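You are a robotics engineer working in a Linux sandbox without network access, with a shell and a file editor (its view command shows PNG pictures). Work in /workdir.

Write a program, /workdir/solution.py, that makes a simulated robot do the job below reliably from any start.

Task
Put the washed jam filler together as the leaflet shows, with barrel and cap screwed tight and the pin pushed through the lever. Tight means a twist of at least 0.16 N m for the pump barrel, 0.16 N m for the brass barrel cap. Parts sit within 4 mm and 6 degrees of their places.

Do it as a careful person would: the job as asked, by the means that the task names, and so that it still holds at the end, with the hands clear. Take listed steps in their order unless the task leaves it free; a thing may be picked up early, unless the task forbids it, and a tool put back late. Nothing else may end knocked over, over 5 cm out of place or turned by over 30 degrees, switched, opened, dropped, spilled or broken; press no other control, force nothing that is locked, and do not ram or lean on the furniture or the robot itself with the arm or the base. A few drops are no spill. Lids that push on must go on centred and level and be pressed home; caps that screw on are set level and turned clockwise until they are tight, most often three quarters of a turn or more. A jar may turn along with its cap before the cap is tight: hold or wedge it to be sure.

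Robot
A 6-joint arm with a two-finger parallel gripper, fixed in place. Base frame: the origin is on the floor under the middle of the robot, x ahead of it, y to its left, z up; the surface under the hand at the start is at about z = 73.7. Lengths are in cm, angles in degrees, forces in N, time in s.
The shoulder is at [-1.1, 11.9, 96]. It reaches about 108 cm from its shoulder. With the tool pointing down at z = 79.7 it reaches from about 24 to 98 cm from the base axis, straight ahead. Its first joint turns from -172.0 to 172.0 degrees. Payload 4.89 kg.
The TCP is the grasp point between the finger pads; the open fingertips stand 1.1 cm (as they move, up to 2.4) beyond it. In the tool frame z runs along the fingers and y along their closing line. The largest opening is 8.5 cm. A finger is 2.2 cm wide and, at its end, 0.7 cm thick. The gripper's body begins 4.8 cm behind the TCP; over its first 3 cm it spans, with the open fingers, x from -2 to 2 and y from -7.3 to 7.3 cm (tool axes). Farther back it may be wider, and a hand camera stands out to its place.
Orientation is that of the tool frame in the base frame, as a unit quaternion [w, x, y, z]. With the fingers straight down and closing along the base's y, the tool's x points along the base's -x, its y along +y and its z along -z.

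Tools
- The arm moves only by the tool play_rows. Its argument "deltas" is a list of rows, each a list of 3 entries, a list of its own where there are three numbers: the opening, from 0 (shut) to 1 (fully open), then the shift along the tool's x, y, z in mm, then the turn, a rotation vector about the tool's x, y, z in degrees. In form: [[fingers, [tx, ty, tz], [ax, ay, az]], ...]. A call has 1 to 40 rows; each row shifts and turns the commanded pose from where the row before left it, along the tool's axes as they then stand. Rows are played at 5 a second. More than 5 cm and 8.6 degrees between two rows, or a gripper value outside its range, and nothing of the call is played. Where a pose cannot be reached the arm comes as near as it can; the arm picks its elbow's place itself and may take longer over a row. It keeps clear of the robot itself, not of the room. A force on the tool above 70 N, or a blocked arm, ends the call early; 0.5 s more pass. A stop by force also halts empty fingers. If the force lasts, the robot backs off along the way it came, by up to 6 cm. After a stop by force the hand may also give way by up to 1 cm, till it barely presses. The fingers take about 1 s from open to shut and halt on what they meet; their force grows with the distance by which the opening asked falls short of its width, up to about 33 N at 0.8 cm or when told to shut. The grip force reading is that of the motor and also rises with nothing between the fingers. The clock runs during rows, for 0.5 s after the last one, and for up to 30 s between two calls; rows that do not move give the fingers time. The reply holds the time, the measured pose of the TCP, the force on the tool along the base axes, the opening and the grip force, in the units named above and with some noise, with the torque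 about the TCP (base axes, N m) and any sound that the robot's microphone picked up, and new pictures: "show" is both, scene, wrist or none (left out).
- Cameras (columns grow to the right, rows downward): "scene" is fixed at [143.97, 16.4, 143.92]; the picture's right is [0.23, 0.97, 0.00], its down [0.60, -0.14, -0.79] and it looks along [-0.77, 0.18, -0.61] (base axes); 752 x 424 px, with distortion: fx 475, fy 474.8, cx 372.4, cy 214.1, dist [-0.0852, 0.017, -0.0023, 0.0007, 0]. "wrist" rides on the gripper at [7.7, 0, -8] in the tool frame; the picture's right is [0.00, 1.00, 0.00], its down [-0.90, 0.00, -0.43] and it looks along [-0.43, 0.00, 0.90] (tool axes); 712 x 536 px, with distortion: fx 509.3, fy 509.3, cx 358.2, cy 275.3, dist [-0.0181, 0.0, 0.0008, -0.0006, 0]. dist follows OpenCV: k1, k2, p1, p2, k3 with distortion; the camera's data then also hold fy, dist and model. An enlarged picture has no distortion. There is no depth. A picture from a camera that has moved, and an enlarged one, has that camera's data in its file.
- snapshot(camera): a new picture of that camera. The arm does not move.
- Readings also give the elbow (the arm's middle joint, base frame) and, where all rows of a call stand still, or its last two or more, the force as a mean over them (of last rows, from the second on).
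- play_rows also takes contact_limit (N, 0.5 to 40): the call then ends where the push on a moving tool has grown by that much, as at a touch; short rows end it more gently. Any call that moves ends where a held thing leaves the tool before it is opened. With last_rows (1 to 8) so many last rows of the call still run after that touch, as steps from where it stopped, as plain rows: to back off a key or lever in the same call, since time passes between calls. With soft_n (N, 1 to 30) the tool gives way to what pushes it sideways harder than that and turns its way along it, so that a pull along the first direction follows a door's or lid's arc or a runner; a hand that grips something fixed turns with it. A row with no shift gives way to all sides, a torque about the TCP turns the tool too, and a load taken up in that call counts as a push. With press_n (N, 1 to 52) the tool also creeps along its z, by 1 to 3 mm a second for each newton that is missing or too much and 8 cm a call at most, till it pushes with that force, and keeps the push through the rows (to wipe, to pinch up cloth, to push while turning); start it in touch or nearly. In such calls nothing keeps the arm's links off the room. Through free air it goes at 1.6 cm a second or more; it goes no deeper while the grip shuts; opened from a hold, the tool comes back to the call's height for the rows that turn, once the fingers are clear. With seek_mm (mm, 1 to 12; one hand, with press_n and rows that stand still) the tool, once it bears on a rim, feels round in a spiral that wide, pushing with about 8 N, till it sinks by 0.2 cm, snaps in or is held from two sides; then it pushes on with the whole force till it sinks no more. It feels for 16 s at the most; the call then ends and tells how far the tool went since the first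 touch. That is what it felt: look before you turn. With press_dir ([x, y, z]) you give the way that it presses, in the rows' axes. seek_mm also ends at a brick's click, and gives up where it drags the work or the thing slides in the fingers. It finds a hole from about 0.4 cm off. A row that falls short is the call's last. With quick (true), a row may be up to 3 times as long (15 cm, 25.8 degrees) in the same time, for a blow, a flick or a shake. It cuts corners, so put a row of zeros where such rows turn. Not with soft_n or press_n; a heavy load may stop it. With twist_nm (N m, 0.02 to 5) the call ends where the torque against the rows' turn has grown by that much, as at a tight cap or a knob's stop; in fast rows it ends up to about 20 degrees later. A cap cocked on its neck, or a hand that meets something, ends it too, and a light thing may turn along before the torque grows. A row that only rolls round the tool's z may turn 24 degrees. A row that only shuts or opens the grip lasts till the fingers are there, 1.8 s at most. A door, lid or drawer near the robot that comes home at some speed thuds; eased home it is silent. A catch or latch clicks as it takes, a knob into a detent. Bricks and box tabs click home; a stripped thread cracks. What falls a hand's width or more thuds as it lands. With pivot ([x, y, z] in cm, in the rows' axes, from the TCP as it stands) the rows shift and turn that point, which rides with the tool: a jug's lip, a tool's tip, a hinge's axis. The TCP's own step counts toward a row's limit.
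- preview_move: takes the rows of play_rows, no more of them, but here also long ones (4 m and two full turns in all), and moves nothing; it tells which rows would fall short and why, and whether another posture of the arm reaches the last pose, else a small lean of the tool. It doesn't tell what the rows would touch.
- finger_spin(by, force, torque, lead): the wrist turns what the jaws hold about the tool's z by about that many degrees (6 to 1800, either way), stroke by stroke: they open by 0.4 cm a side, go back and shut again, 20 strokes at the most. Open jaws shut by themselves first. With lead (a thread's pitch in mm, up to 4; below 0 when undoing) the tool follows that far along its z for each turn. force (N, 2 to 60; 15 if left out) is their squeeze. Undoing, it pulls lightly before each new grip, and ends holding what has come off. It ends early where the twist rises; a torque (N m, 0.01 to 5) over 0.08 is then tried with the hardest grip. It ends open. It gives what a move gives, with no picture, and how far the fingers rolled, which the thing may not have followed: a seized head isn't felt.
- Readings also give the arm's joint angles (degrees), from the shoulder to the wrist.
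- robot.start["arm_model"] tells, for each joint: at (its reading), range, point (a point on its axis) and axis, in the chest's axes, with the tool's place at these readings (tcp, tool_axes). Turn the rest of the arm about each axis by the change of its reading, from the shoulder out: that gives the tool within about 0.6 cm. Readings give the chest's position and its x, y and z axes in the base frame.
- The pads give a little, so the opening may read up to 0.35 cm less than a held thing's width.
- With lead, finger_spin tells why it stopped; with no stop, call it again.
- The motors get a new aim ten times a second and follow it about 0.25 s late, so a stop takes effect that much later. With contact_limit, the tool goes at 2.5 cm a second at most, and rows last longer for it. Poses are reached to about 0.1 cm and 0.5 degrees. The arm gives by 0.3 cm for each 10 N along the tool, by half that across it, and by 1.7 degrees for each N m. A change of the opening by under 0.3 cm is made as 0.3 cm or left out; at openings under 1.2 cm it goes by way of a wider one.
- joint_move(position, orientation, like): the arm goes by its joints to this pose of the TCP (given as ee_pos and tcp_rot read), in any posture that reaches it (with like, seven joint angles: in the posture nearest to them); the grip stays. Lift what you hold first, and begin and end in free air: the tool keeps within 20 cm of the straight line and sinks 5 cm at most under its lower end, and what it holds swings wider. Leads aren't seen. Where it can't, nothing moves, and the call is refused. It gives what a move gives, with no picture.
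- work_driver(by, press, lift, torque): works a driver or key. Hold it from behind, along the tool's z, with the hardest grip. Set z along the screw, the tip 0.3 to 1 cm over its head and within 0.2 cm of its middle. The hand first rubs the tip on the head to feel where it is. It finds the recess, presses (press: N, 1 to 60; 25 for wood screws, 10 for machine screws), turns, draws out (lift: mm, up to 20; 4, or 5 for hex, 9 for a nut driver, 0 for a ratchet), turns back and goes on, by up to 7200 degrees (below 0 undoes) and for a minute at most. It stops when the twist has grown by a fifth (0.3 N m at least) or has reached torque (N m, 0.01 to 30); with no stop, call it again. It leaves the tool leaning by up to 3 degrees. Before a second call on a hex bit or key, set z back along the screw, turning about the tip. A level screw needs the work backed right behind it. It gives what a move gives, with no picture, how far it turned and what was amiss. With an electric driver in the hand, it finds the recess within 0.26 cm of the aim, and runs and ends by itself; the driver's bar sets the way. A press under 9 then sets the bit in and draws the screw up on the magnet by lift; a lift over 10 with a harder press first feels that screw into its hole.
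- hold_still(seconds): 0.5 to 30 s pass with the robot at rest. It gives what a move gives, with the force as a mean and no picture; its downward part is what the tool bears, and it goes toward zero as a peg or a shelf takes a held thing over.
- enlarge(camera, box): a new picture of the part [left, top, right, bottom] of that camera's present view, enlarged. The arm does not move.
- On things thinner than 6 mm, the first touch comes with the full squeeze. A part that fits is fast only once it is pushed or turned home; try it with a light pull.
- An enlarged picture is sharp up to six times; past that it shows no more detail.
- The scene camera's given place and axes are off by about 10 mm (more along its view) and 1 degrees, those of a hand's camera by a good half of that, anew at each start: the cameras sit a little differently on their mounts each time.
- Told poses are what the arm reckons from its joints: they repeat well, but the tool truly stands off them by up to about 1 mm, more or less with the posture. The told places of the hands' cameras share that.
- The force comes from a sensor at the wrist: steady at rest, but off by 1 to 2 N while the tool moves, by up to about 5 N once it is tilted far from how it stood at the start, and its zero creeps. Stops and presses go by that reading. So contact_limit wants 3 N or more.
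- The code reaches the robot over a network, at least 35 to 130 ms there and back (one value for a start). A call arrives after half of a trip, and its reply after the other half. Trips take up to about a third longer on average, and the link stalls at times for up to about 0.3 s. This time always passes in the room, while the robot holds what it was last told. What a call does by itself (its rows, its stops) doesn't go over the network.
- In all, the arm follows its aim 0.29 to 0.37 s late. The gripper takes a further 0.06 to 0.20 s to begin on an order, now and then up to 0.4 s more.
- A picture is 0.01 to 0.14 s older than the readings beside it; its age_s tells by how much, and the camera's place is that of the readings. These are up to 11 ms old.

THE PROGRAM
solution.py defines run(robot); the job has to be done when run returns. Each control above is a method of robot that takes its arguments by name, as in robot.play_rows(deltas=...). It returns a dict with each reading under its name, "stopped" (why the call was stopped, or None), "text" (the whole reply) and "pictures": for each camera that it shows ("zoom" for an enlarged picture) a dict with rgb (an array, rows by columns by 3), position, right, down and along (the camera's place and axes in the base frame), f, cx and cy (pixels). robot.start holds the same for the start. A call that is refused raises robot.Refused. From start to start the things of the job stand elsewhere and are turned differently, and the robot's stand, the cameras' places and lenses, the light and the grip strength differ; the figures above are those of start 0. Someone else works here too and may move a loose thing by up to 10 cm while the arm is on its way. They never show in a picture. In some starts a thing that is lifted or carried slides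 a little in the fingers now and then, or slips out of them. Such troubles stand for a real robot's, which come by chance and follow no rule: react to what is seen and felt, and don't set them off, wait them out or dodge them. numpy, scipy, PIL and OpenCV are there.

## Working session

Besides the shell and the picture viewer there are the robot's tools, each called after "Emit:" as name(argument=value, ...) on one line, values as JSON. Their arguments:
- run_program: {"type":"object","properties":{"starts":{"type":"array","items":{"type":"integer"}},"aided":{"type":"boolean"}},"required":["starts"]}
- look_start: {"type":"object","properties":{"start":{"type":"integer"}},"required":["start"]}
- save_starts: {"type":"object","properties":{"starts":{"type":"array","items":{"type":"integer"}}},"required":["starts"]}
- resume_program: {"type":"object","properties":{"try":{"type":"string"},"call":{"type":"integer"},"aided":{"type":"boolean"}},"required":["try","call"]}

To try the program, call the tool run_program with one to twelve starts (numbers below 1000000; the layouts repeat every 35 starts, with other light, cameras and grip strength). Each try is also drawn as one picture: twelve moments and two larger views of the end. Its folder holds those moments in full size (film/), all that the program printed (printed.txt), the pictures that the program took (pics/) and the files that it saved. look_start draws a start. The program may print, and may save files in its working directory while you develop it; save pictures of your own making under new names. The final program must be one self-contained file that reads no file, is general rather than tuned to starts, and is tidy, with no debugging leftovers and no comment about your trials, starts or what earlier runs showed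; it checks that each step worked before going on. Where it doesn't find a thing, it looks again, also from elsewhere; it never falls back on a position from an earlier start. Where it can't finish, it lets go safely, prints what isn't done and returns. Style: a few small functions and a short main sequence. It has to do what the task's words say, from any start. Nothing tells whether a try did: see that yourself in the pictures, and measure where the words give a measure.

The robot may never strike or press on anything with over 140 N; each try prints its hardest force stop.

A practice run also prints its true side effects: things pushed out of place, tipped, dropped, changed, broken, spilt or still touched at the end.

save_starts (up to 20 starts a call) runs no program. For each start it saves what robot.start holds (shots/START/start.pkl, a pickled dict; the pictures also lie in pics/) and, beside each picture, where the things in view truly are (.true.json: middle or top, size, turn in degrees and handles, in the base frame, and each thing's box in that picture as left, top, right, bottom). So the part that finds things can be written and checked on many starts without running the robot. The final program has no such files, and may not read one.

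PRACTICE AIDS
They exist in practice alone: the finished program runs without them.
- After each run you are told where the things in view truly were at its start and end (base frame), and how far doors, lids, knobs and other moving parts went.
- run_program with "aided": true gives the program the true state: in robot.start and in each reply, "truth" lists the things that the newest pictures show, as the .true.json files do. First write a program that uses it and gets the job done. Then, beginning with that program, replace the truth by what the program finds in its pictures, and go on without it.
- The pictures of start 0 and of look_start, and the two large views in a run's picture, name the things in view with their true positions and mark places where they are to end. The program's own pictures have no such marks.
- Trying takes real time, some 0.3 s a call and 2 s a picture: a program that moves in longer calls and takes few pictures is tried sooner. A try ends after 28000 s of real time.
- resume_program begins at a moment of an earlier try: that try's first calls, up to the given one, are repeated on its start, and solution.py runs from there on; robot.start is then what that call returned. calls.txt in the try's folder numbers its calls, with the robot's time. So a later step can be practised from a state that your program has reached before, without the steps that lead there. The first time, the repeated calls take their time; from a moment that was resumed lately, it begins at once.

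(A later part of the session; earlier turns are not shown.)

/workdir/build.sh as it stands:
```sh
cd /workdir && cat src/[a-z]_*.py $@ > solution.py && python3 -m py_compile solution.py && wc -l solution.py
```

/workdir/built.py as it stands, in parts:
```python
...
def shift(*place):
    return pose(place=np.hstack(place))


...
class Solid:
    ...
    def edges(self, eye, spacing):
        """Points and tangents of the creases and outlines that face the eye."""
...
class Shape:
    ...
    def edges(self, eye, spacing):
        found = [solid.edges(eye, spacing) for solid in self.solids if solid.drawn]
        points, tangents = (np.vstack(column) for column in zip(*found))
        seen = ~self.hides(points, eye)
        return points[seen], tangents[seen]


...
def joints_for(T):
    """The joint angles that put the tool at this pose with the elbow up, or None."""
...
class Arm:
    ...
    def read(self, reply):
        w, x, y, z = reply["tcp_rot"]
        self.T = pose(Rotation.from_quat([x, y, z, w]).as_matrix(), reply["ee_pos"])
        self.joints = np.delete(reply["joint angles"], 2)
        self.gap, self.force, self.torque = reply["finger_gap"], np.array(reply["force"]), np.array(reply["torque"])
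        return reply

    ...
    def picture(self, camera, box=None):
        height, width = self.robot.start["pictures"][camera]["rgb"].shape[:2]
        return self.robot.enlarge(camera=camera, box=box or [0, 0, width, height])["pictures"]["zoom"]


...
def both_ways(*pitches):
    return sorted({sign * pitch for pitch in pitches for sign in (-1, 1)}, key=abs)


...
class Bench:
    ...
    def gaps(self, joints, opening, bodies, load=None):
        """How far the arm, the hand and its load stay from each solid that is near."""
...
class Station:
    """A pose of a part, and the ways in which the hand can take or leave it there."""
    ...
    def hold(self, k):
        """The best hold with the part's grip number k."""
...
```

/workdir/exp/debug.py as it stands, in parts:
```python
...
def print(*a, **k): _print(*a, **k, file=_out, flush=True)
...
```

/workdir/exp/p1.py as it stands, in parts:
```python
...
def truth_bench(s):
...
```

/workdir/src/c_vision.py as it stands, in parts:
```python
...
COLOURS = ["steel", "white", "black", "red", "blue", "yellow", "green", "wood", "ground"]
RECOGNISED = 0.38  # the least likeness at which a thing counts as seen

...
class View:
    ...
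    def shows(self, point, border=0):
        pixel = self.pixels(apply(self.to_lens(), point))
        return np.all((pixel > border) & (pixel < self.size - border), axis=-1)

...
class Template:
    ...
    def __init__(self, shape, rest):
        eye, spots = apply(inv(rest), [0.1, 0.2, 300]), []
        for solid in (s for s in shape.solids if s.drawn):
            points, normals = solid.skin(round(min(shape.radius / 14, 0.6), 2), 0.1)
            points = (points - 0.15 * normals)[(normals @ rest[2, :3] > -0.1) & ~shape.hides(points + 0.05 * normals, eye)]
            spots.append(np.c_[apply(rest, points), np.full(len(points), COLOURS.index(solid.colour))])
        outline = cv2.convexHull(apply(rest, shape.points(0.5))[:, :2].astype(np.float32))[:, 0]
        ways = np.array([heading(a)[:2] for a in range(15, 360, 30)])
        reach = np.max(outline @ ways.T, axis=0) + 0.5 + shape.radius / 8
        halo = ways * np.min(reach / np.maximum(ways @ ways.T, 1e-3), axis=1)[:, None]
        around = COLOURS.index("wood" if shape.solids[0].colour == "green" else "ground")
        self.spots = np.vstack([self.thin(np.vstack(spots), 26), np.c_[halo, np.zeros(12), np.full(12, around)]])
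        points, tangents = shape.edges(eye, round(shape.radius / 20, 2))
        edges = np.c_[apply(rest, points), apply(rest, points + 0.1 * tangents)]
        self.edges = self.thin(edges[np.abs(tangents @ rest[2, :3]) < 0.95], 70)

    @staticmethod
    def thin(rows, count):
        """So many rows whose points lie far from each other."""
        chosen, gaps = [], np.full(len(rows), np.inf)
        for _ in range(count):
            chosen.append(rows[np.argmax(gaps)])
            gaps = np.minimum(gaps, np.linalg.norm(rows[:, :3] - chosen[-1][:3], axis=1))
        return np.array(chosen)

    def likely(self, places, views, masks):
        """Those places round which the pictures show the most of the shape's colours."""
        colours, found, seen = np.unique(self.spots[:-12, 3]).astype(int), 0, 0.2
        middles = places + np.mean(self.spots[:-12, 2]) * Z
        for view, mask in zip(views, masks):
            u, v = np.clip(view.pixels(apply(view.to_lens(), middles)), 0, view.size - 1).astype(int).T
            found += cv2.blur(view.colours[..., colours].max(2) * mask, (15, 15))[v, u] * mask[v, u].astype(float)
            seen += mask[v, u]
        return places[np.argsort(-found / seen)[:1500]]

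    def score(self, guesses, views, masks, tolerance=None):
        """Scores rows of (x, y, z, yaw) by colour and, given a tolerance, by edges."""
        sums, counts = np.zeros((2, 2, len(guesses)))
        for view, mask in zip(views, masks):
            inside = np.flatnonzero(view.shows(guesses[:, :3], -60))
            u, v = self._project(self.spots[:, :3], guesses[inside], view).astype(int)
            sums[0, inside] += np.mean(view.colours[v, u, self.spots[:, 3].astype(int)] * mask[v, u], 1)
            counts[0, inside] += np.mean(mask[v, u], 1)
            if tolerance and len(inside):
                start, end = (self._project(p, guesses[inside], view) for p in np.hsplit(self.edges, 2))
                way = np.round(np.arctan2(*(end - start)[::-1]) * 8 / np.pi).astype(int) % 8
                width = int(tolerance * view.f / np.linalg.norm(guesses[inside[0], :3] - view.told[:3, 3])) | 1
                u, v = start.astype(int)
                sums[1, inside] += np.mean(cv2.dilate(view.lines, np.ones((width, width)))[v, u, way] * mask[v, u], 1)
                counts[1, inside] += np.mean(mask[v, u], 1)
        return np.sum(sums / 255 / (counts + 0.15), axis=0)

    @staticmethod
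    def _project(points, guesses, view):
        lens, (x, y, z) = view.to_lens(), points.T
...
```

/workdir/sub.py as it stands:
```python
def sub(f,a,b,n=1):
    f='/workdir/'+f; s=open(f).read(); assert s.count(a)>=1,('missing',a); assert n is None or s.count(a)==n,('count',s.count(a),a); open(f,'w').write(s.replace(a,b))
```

View /workdir/v/a.png

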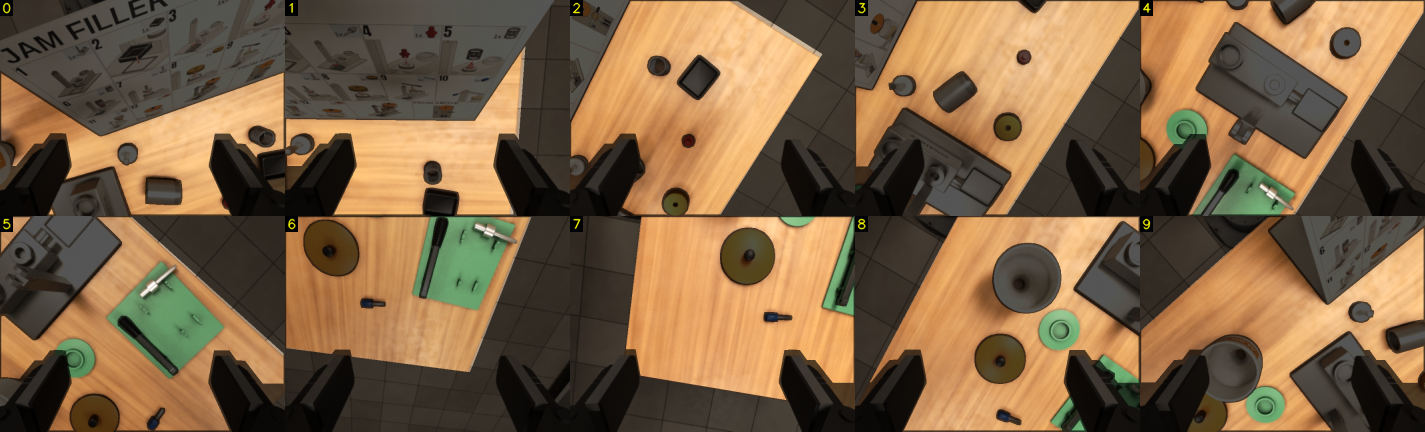

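```bash
cd /workdir && python3 - <<'E'
from sub import sub
s=open('src/c_vision.py').read()
i=s.index('    def score(self'); j=s.index('    @staticmethod\n    def _project')
s=s[:i]+'''    def score(self, guesses, views, masks, tolerance=None):
        """Scores rows of (x, y, z, yaw) by colour, by the ground round them and, given a tolerance, by edges."""
        sums, counts = np.zeros((2, 3, len(guesses)))
        for view, mask in zip(views, masks):
            inside = np.flatnonzero(view.shows(guesses[:, :3], -60))
            probes = [(view.colours, *self._project(spots[:, :3], guesses[inside], view), spots[:, 3])
                      for spots in (self.spots, self.halo)]
            if tolerance and len(inside):
                start, end = (self._project(p, guesses[inside], view) for p in np.hsplit(self.edges, 2))
                width = int(tolerance * view.f / np.linalg.norm(guesses[inside[0], :3] - view.told[:3, 3])) | 1
                probes.append((cv2.dilate(view.lines, np.ones((width, width))), *start,
                               np.round(np.arctan2(*(end - start)[::-1]) * 8 / np.pi) % 8))
            for k, (picture, *index) in enumerate(probes):
                u, v, layer = (values.astype(int) for values in index)
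                sums[k, inside] += np.mean(picture[v, u, layer] * mask[v, u], 1)
                counts[k, inside] += np.mean(mask[v, u], 1)
        return [0.7, 0.3, 1] @ (sums / 255 / (counts + 0.15))

'''+s[j:]
open('src/c_vision.py','w').write(s)
sub('src/c_vision.py','self.spots = np.vstack([self.thin(np.vstack(spots), 26), np.c_[halo, np.zeros(12), np.full(12, around)]])','self.spots, self.halo = self.thin(np.vstack(spots), 26), np.c_[halo, np.zeros(12), np.full(12, around)]')
sub('src/c_vision.py','self.spots[:-12, ','self.spots[:, ',2)
sub('src/c_vision.py','RECOGNISED = 0.38','RECOGNISED = 0.33')
E
./build.sh exp/debug.py; cat > /tmp/t.py <<'E'
__name__='x'
exec(open('exp/p1.py').read())
for s,part in ((5,pin),(5,lever),(11,pin),(14,pin),(14,lever),(16,pin),(19,pin)):
    B=truth_bench(s); b=B.bodies[part]
    st=Station(B,part,b.T,rolls=both_ways(0,8,16) if part is lever else [0]); C=collections.Counter()
    for k,o in st.options.items():
        for e,tool in o:
            w=part.grips[k].width
            G={t.name:round(B.gaps(joints_for(tool),w+.7,[x]).min(),2) for t,x in B.bodies.items()}
            bad=tuple(n for n,g in G.items() if g<.1); C[bad,joints_for(shift(3*Z)@tool) is not None,joints_for(tool@shift(0,0,-5)) is not None]+=1
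    print(s,part.name,dict(C),sum(st.hold(k).cost<99 for k in st.least))
E
python3 /tmp/t.py
```

```text
1373 solution.py
5 pin {(('leaflet',), True, True): 10, (('table', 'nozzle', 'hopper', 'base', 'leaflet', 'hopper stand'), True, True): 4, (('table', 'hopper', 'base', 'leaflet'), True, True): 10, (('table', 'base', 'leaflet'), True, True): 8, (('table', 'hopper', 'base', 'leaflet', 'hopper stand'), True, True): 4, (('table', 'hopper', 'leaflet'), True, True): 16, (('table', 'hopper', 'leaflet', 'hopper stand'), True, True): 9, (('table', 'hopper', 'lid', 'leaflet', 'hopper stand'), True, True): 1, (('table', 'leaflet'), True, True): 29, (('table', 'lever', 'leaflet'), True, True): 4} 0
5 lever {(('table', 'hopper', 'lid', 'leaflet', 'hopper stand'), True, True): 47, (('table', 'hopper', 'leaflet', 'hopper stand'), True, True): 29, (('table', 'lid', 'leaflet'), True, True): 50, (('table', 'lid', 'leaflet', 'hopper stand'), True, True): 2, (('table', 'nozzle', 'hopper', 'leaflet', 'hopper stand'), True, True): 37, (('table', 'nozzle', 'hopper', 'lid', 'leaflet', 'hopper stand'), True, True): 15, (('table', 'lid'), True, True): 8, (('table', 'nozzle', 'hopper', 'base', 'leaflet', 'hopper stand'), True, True): 28, (('table', 'leaflet', 'hopper stand'), True, True): 2, (('leaflet',), True, True): 160, (('table', 'leaflet'), True, True): 64, (('lever', 'leaflet'), True, True): 7, (('table', 'lever', 'leaflet'), True, True): 3, (('table', 'lid'), True, False): 5, (('table', 'lid', 'leaflet'), True, False): 9, (('table', 'lever', 'lid'), True, False): 1, (('table', 'lever', 'lid', 'leaflet'), True, True): 2, (('table', 'lever', 'lid', 'leaflet'), True, False): 1, (('table', 'pin', 'leaflet'), True, True): 1, (('pin', 'leaflet'), True, True): 1} 0
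11 pin {(('leaflet',), True, True): 7, (('table', 'lid', 'leaflet', 'hopper stand'), True, True): 7, (('table', 'leaflet'), True, True): 51, (('base', 'leaflet'), True, True): 8, (('table', 'hopper', 'base', 'leaflet', 'hopper stand'), True, True): 6, (('table', 'base', 'leaflet'), True, True): 24, (('table', 'nozzle', 'hopper', 'base', 'leaflet', 'hopper stand'), True, True): 2, (('table', 'leaflet', 'hopper stand'), True, True): 3, (('table', 'leaflet'), True, False): 2} 0
14 pin {(('leaflet',), True, True): 4, (('table', 'leaflet'), True, True): 8, (('table', 'lever', 'lid', 'leaflet'), True, True): 4, (('table', 'lever'), True, True): 4, (('table', 'lever', 'lid'), True, True): 4} 0
14 lever {(('table', 'leaflet'), True, True): 22, (('leaflet',), True, True): 22, (('table', 'leaflet'), False, True): 2, (('leaflet',), False, True): 2, ((), False, True): 2, (('table', 'lid'), True, True): 130, (('table', 'hopper', 'lid', 'base'), True, True): 2, (('table', 'hopper', 'lid', 'leaflet'), True, True): 18, (('table', 'hopper', 'lid'), True, True): 6, (('table', 'hopper', 'lid', 'base', 'leaflet'), True, True): 12, (('table', 'lever', 'hopper', 'lid'), True, True): 2, (('table', 'lever', 'hopper', 'lid', 'leaflet'), True, True): 2, (('table',), True, True): 4} 0
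16 pin {((), True, True): 17, (('table',), True, True): 35, (('table',), True, False): 5, (('table', 'base'), True, True): 63, (('table', 'drip pan', 'base'), True, True): 4, (('hopper',), True, True): 10, (('table', 'hopper'), True, True): 35, (('table', 'hopper', 'base'), True, True): 12, (('base',), True, True): 4, ((), True, False): 1} 14
19 pin {(('leaflet',), True, True): 4, (('table', 'nozzle', 'hopper', 'base'), True, True): 4, (('table', 'hopper', 'base'), True, True): 21, (('table', 'base'), True, True): 15, (('base', 'leaflet'), True, True): 10, (('table', 'nozzle', 'hopper', 'base', 'leaflet'), True, True): 4, (('table', 'base', 'leaflet'), True, True): 8, (('table', 'hopper', 'base', 'leaflet'), True, True): 16, (('base',), True, True): 1, (('table', 'hopper'), True, True): 5, (('table', 'hopper', 'leaflet'), True, True): 10, (('table',), True, True): 6, (('table', 'leaflet'), True, True): 4, (('table', 'leaflet'), False, True): 2} 0
```

Emit:
run_program(starts=[0], aided=true)

```text
start 0: the program ran to its end; ended at 425 s after 208 calls; force stops 1, the hardest at 70 N; side effects: none; picture: runs/012_start0/film.png
truly, at the start (base frame, cm): jam filler base middle [72.3, 34.6, 82.9], turned 127.0 degrees; black drip pan middle [43.0, 67.5, 74.6], turned -149.0 degrees; filling nozzle middle [94.5, 27.6, 75.4], turned 121.0 degrees; red valve middle [55.0, 60.6, 75.3], turned -129.0 degrees; pump spring middle [38.0, 60.8, 75.5], turned -99.0 degrees; white piston middle [51.9, 34.8, 76.5], turned 46.0 degrees; pump lever middle [90.4, 14.5, 76.3], turned 125.0 degrees; pivot pin middle [89.3, -3.2, 74.5], turned -43.0 degrees; jam hopper middle [61.2, 8.8, 79.7], turned -87.0 degrees; orange hopper lid middle [75.3, -0.4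, 75.4], turned 137.0 degrees; pump barrel middle [57.0, 44.9, 76.2], turned 106.0 degrees; brass barrel cap middle [67.9, 52.5, 74.6], turned -33.0 degrees; jam filler leaflet middle [29.3, 37.7, 87.0], turned 130.0 degrees
truly, at the end (base frame, cm): jam filler base middle [72.3, 34.6, 82.9], turned 127.0 degrees; black drip pan middle [78.9, 42.1, 75.8], turned 127.0 degrees; filling nozzle middle [77.5, 41.0, 78.1], turned 126.0 degrees; red valve middle [70.9, 36.0, 81.3], turned -159.0 degrees; pump spring middle [71.0, 36.0, 82.7], turned -139.0 degrees; white piston middle [51.9, 34.8, 76.5], turned 46.0 degrees; pump lever middle [90.4, 14.5, 76.3], turned 125.0 degrees; pivot pin middle [89.3, -3.2, 74.5], turned -43.0 degrees; jam hopper middle [61.2, 8.8, 79.7], turned -87.0 degrees; orange hopper lid middle [75.3, -0.4, 75.4], turned 137.0 degrees; pump barrel middle [52.5, 48.6, 77.2], turned 160.0 degrees; brass barrel cap middle [67.9, 52.5, 74.6], turned -33.0 degrees; jam filler leaflet middle [29.3, 37.7, 87.0], turned 130.0 degrees; green hopper stand middle [73.5, 14.0, 74.4], turned 130.0 degrees
() - t
                                 ~^^^^^^^^^
  File "solution.py", line 1313, in mount
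    raise Failed(f"the {part.name} could not be fitted")
<run_path>.Failed: the barrel could not be fitted
```

```bash
cd /workdir && cat > lg.sh <<'E'
# lg.sh run from [to]
sed -n "/$2/,/${3:-ZZZZ}/p" /workdir/runs/$1/log.txt | grep -v "look$" | sed -e "s/'contact_limit'/cl/; s/{'seconds': 0.5} //; s/, /,/g; s/'press_dir': [^]]*]//" | cut -c1-${W:-330}
E
chmod +x lg.sh; ./lg.sh 012_start0 "== spring" | tail -n +12 | head -85
```

```text
  #111 t238 play19  p[70.89,35.88,87.59] F[0.0,0.1,0.3] M[-0.03,0.01,0.01] g3.64/31.9 stops so far: 1,the hardest at 70 N
   held 0.75 moved [-0.   -0.01 -0.04] [ 0.3  -0.64 -0.  ]
   base 0.83 moved [0.09 0.02 0.03] [ 0.   -0.    0.02]
  #113 t240 play4  p[71.03,36.04,86.68] F[0.0,0.6,-0.1] M[-0.1,0.01,0.01] g3.64/31.6 stops so far: 1,the hardest at 70 N
  #114 t244 play18 {cl: 5} p[71.02,35.91,84.57] F[0.3,1.0,0.5] M[-0.13,-0.01,0.03] g3.64/31.5 stops so far: 1,the hardest at 70 N stopped in row 18: the force on the tool changed by as much as was asked; the commanded pose now lies on the row's line,as far along as the tool got
  #115 t246 hold0 p[71.01,35.92,84.57] F[0.13,0.57,0.33] M[-0.1,-0.01,0.02] g3.64/31.8 stops so far: 1,the hardest at 70 N
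short 0.24663921194609614 [ 0.01  0.05 -0.25]
  #116 t248 play8 {'press_n': 12,} p[71.03,35.93,84.55] F[-3.27,-0.52,10.79] M[-0.19,-0.07,-0.01] g3.64/32.0 stops so far: 1,the hardest at 70 N
short 0.22663771111288142
  #117 t250 play8 {'press_n': 25,} p[71.01,35.93,84.51] F[-6.76,-1.59,23.28] M[-0.3,0.08,-0.05] g3.64/32.3 stops so far: 1,the hardest at 70 N
short 0.18663768921638554
  #118 t252 play8 {'press_n': 45,} p[71.18,35.99,83.05] F[-6.09,-0.97,34.13] M[-0.17,0.33,-0.03] g3.64/32.6 stops so far: 1,the hardest at 70 N
short -1.2733712443301015
  #119 t254 play6  p[71.17,35.99,83.07] F[-4.3,0.2,27.1] M[-0.22,0.16,-0.05] g3.64/33.0 stops so far: 1,the hardest at 70 N
  #121 t257 play3  p[71.17,35.99,83.1] F[-0.16,0.48,0.22] M[-0.08,-0.01,0.01] g5.77/0.1 stops so far: 1,the hardest at 70 N
  #122 t259 play6  p[71.16,35.84,86.64] F[-0.6,0.2,-0.2] M[-0.05,-0.07,-0.01] g5.77/0.1 stops so far: 1,the hardest at 70 N
  #123 t261 play3  p[71.16,35.84,86.64] F[-0.36,0.2,-0.18] M[-0.04,-0.03,-0.01] g8.5/0.0 stops so far: 1,the hardest at 70 N
== barrel after call 123
  #124 t263 play8  p[53.3,43.57,88.92] F[-0.47,0.62,-0.37] M[-0.06,0.04,-0.01] g8.5/0.0 stops so far: 1,the hardest at 70 N
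  #126 t268 play17  p[58.86,41.58,88.88] F[-0.48,0.39,-0.25] M[-0.04,-0.08,-0.01] g8.5/0.0 stops so far: 1,the hardest at 70 N
 fit barrel 0.68 [56.97 44.93 76.2 ] z[-0.28  0.96  0.  ] [125,127]
 plan 0.3s cost 2.0 open 6.9 tilt 45 q[ 44.  55.  69. 100. 129. -54.] cost 2.1 open 6.9 tilt 45 q[ 50.  47.  97. 154. 134.  75.] grip [-0.51  0.    4.51] z[ 0.71  0.   -0.71] x[-0.71  0.   -0.71] stopover
  #128 t271 play11  p[55.65,49.36,80.34] F[1.61,0.86,0.44] M[-0.04,0.18,-0.11] g8.5/0.0 stops so far: 1,the hardest at 70 N
  #129 t273 play3  p[55.65,49.35,80.34] F[1.54,0.79,0.22] M[-0.03,0.21,-0.14] g6.93/0.1 stops so far: 1,the hardest at 70 N
  #131 t276 play12 {cl: 5} p[56.69,45.81,76.76] F[1.4,1.1,0.2] M[-0.08,0.21,-0.13] g6.93/0.0 stops so far: 1,the hardest at 70 N
  #133 t278 play3  p[56.7,45.81,76.78] F[1.38,1.04,0.5] M[-0.14,0.19,-0.11] g4.87/32.7 stops so far: 1,the hardest at 70 N
   held 0.76 moved [-0.09  0.03 -0.08] [-0.16  0.08  0.16]
  #135 t280 play6  p[56.68,45.87,80.72] F[1.7,0.9,-3.4] M[-0.07,0.23,-0.18] g4.87/32.1 stops so far: 1,the hardest at 70 N
  #136 t287 play30  p[52.01,48.93,81.11] F[2.1,1.1,-3.3] M[-0.09,0.3,-0.17] g4.87/32.8 stops so far: 1,the hardest at 70 N
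   held 0.76 moved [0.02 0.02 0.02] [-0.03 -0.45  0.03]
  #138 t289 play4  p[51.99,48.92,78.73] F[1.8,1.4,-3.6] M[-0.14,0.22,-0.17] g4.87/32.4 stops so far: 1,the hardest at 70 N
  #139 t291 play8 {cl: 4} p[52.1,48.87,78.17] F[1.7,0.8,-1.4] M[-0.11,0.21,-0.14] g4.87/33.0 stops so far: 1,the hardest at 70 N
  #140 t293 play3  p[52.08,48.88,78.07] F[1.65,0.97,-0.22] M[-0.07,0.24,-0.14] g6.96/0.0 stops so far: 1,the hardest at 70 N
  #141 t295 play7  p[49.03,50.69,81.68] F[1.9,1.0,-0.7] M[-0.11,0.2,-0.17] g6.96/0.1 stops so far: 1,the hardest at 70 N
  #142 t298 play10  p[48.72,48.63,90.01] F[-0.18,0.66,-0.23] M[-0.09,0.02,-0.03] g6.96/0.0 stops so far: 1,the hardest at 70 N
  #144 t302 play17  p[53.15,44.85,90.03] F[-0.42,0.54,-0.33] M[-0.1,-0.05,-0.02] g6.96/0.1 stops so far: 1,the hardest at 70 N
 fit barrel 0.33 [52.59 48.58 77.34] z[0. 0. 1.] [143,145]
 plan 0.1s cost 0.0 open 6.9 tilt 0 q[ 35.  38.  92. 130.  90.  -2.] cost 0.1 open 6.9 tilt 0 q[ 19.  41.  76. 117.  90.  12.] grip [-0.    0.    6.11] z[ 0.  0. -1.] x[-1.  0. -0.] 
  #146 t306 play12  p[52.67,48.57,84.98] F[-0.03,0.44,-0.05] M[-0.05,0.04,0.0] g6.96/0.2 stops so far: 1,the hardest at 70 N
  #147 t307 play3  p[52.67,48.57,84.98] F[0.05,0.29,0.07] M[-0.05,0.01,0.01] g6.96/0.0 stops so far: 1,the hardest at 70 N
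  #149 t309 play5  p[49.65,46.2,90.06] F[-0.04,0.22,-0.14] M[-0.08,0.06,-0.01] g6.96/0.1 stops so far: 1,the hardest at 70 N
  #151 t313 play17  p[50.69,51.82,90.09] F[0.36,0.28,0.1] M[-0.02,0.09,-0.01] g6.96/0.0 stops so far: 1,the hardest at 70 N
 fit barrel 0.28 [52.58 48.61 77.32] z[0. 0. 1.] [150,152]
 fit barrel 0.14 [53.09 47.58 76.27] z[ 0.53 -0.85 -0.  ] [152]
  #153 t316 play8  p[42.88,56.78,104.19] F[0.07,0.37,0.26] M[-0.02,0.13,-0.02] g6.96/0.1 stops so far: 1,the hardest at 70 N
  #155 t320 play17  p[46.24,37.62,104.28] F[-0.08,0.42,-0.18] M[-0.08,-0.02,-0.01] g6.96/0.1 stops so far: 1,the hardest at 70 N
 fit barrel 0.41 [52.57 48.59 77.27] z[-0.  0. -1.] [154,156]
  #157 t324 play8  p[49.62,46.14,89.91] F[0.28,0.73,-0.55] M[-0.02,0.02,0.01] g6.96/0.1 stops so far: 1,the hardest at 70 N
  #159 t328 play17  p[50.66,51.87,90.02] F[0.38,0.38,0.01] M[-0.05,0.08,0.0] g6.96/0.0 stops so far: 1,the hardest at 70 N
 fit barrel 0.26 [52.57 48.58 77.26] z[-0. -0. -1.] [158,160]
 fit barrel 0.13 [53.11 47.51 76.27] z[ 0.53 -0.85 -0.  ] [160]
  #161 t331 play8  p[42.76,56.77,104.15] F[-0.03,0.47,0.34] M[-0.09,0.1,-0.02] g6.96/0.1 stops so far: 1,the hardest at 70 N
  #163 t336 play17  p[46.24,37.64,104.18] F[-0.15,0.34,-0.49] M[-0.11,0.0,0.0] g6.96/0.1 stops so far: 1,the hardest at 70 N
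 fit barrel 0.40 [52.6  48.56 77.28] z[ 0.  0. -1.] [162,164]
  #165 t340 play8  p[49.58,46.1,89.99] F[0.08,0.81,-0.39] M[-0.06,-0.02,0.01] g6.96/0.1 stops so far: 1,the hardest at 70 N
  #167 t344 play17  p[50.72,51.9,89.95] F[0.36,0.37,0.1] M[-0.01,0.07,-0.01] g6.96/0.0 stops so far: 1,the hardest at 70 N
 fit barrel 0.26 [52.57 48.6  77.25] z[-0. -0. -1.] [166,168]
 fit barrel 0.14 [53.11 47.56 76.26] z[ 0.51 -0.86 -0.  ] [168]
  #169 t347 play8  p[42.87,56.67,104.2] F[-0.02,0.43,0.16] M[-0.11,0.09,-0.02] g6.96/0.1 stops so far: 1,the hardest at 70 N
  #171 t351 play17  p[46.24,37.58,104.19] F[-0.16,0.42,-0.27] M[-0.07,0.01,0.0] g6.96/0.1 stops so far: 1,the hardest at 70 N
 fit barrel 0.40 [52.59 48.57 77.27] z[-0.  0. -1.] [170,172]
  #173 t355 play8  p[49.71,46.08,89.95] F[0.24,0.79,-0.31] M[-0.1,-0.01,0.01] g6.96/0.1 stops so far: 1,the hardest at 70 N
  #175 t359 play17  p[50.65,51.95,89.99] F[0.37,0.3,0.04] M[-0.04,0.04,0.0] g6.96/0.0 stops so far: 1,the hardest at 70 N
 fit barrel 0.33 [52.56 48.56 77.2 ] z[-0. -0. -1.] [174,176]
 plan 2.4s cost 3.5 open 6.9 tilt 45 q[ 50.  48.  94. 147. 135.  83.] cost 2.7 open 6.9 tilt 45 q[ 21.  46.  89. 113.  50.  57.] grip [0.51 0.   3.49] z[-0.71  0.    0.71] x[0.71 0.   0.71] stopover
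  #177 t364 play10  p[49.28,50.88,80.76] F[1.6,1.2,-0.2] M[-0.11,0.22,-0.17] g6.96/0.0 stops so far: 1,the hardest at 70 N
  #178 t366 play3  p[49.28,50.87,80.77] F[1.87,1.2,-0.06] M[-0.11,0.26,-0.17] g6.96/0.0 stops so far: 1,the hardest at 70 N
  #180 t369 play12 {cl: 5} p[52.16,48.85,77.2] F[1.7,1.1,-0.3] M[-0.11,0.23,-0.16] g6.96/0.0 stops so far: 1,the hardest at 70 N
  #182 t371 play3  p[52.15,48.86,77.21] F[1.64,1.21,-0.01] M[-0.12,0.25,-0.19] g4.87/32.0 stops so far: 1,the hardest at 70 N
   held 0.45 moved [-0.    0.02 -0.01] [-0.02  0.18  0.02]
  #184 t373 play6  p[52.18,48.79,81.23] F[2.0,0.9,-3.3] M[-0.08,0.27,-0.19] g4.87/32.2 stops so far: 1,the hardest at 70 N
  #185 t379 play26  p[52.54,48.64,79.76] F[-2.9,0.1,-3.9] M[-0.01,-0.26,-0.2] g4.87/32.1 stops so far: 1,the hardest at 70 N
   held 0.58 moved [-0.01 -0.04  0.02] [-0.26  0.25  0.26]
  #187 t381 play4  p[52.5,48.62,77.35] F[-3.0,-0.2,-4.0] M[0.03,-0.25,-0.2] g4.87/32.5 stops so far: 1,the hardest at 70 N
  #188 t383 play8 {cl: 4} p[52.5,48.69,76.71] F[-3.2,0.2,-3.9] M[-0.01,-0.28,-0.19] g4.87/32.2 stops so far: 1,the hardest at 70 N
  #189 t385 play3  p[52.5,48.69,76.71] F[-3.25,0.12,-1.38] M[0.01,-0.27,-0.2] g6.93/0.0 stops so far: 1,the hardest at 70 N
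  #190 t387 play7  p[55.03,46.2,80.25] F[-3.3,0.2,-1.2] M[0.04,-0.25,-0.23] g6.93/0.1 stops so far: 1,the hardest at 70 N
  #191 t391 play15  p[48.93,47.35,88.93] F[0.21,0.29,-0.27] M[-0.06,0.07,-0.02] g6.93/0.1 stops so far: 1,the hardest at 70 N
  #193 t396 play17  p[54.37,45.27,89.02] F[-0.6,0.27,0.07] M[-0.09,-0.04,-0.01] g6.93/0.0 stops so far: 1,the hardest at 70 N
 fit barrel 0.70 [52.44 48.55 76.24] z[ 0.7  -0.71  0.  ] [192,194]
 plan 0.3s cost 2.0 open 6.9 tilt 45 q[ 20.  46.  88. 112.  50.  57.] cost 2.1 open 6.9 tilt 45 q[ 50.  47.  97. 154. 134.  75.] grip [-0.51  0.    4.51] z[ 0.71  0.   -0.71] x[-0.71  0.   -0.71] stopover
  #195 t402 play26  p[55.68,45.33,80.26] F[-3.2,0.1,-0.5] M[-0.01,-0.3,-0.21] g6.93/0.0 stops so far: 1,the hardest at 70 N
  #196 t403 play3  p[55.67,45.34,80.28] F[-3.35,-0.04,-0.37] M[-0.01,-0.31,-0.21] g6.93/0.0 stops so far: 1,the hardest at 70 N
  #198 t407 play12 {cl: 5} p[53.09,47.85,76.66] F[-2.9,0.1,-0.7] M[0.01,-0.26,-0.19] g6.93/0.2 stops so far: 1,the hardest at 70 N
  #200 t409 play3  p[53.08,47.84,76.67] F[-2.99,-0.12,-0.6] M[0.01,-0.27,-0.2] g4.79/32.9 stops so far: 1,the hardest at 70 N
```

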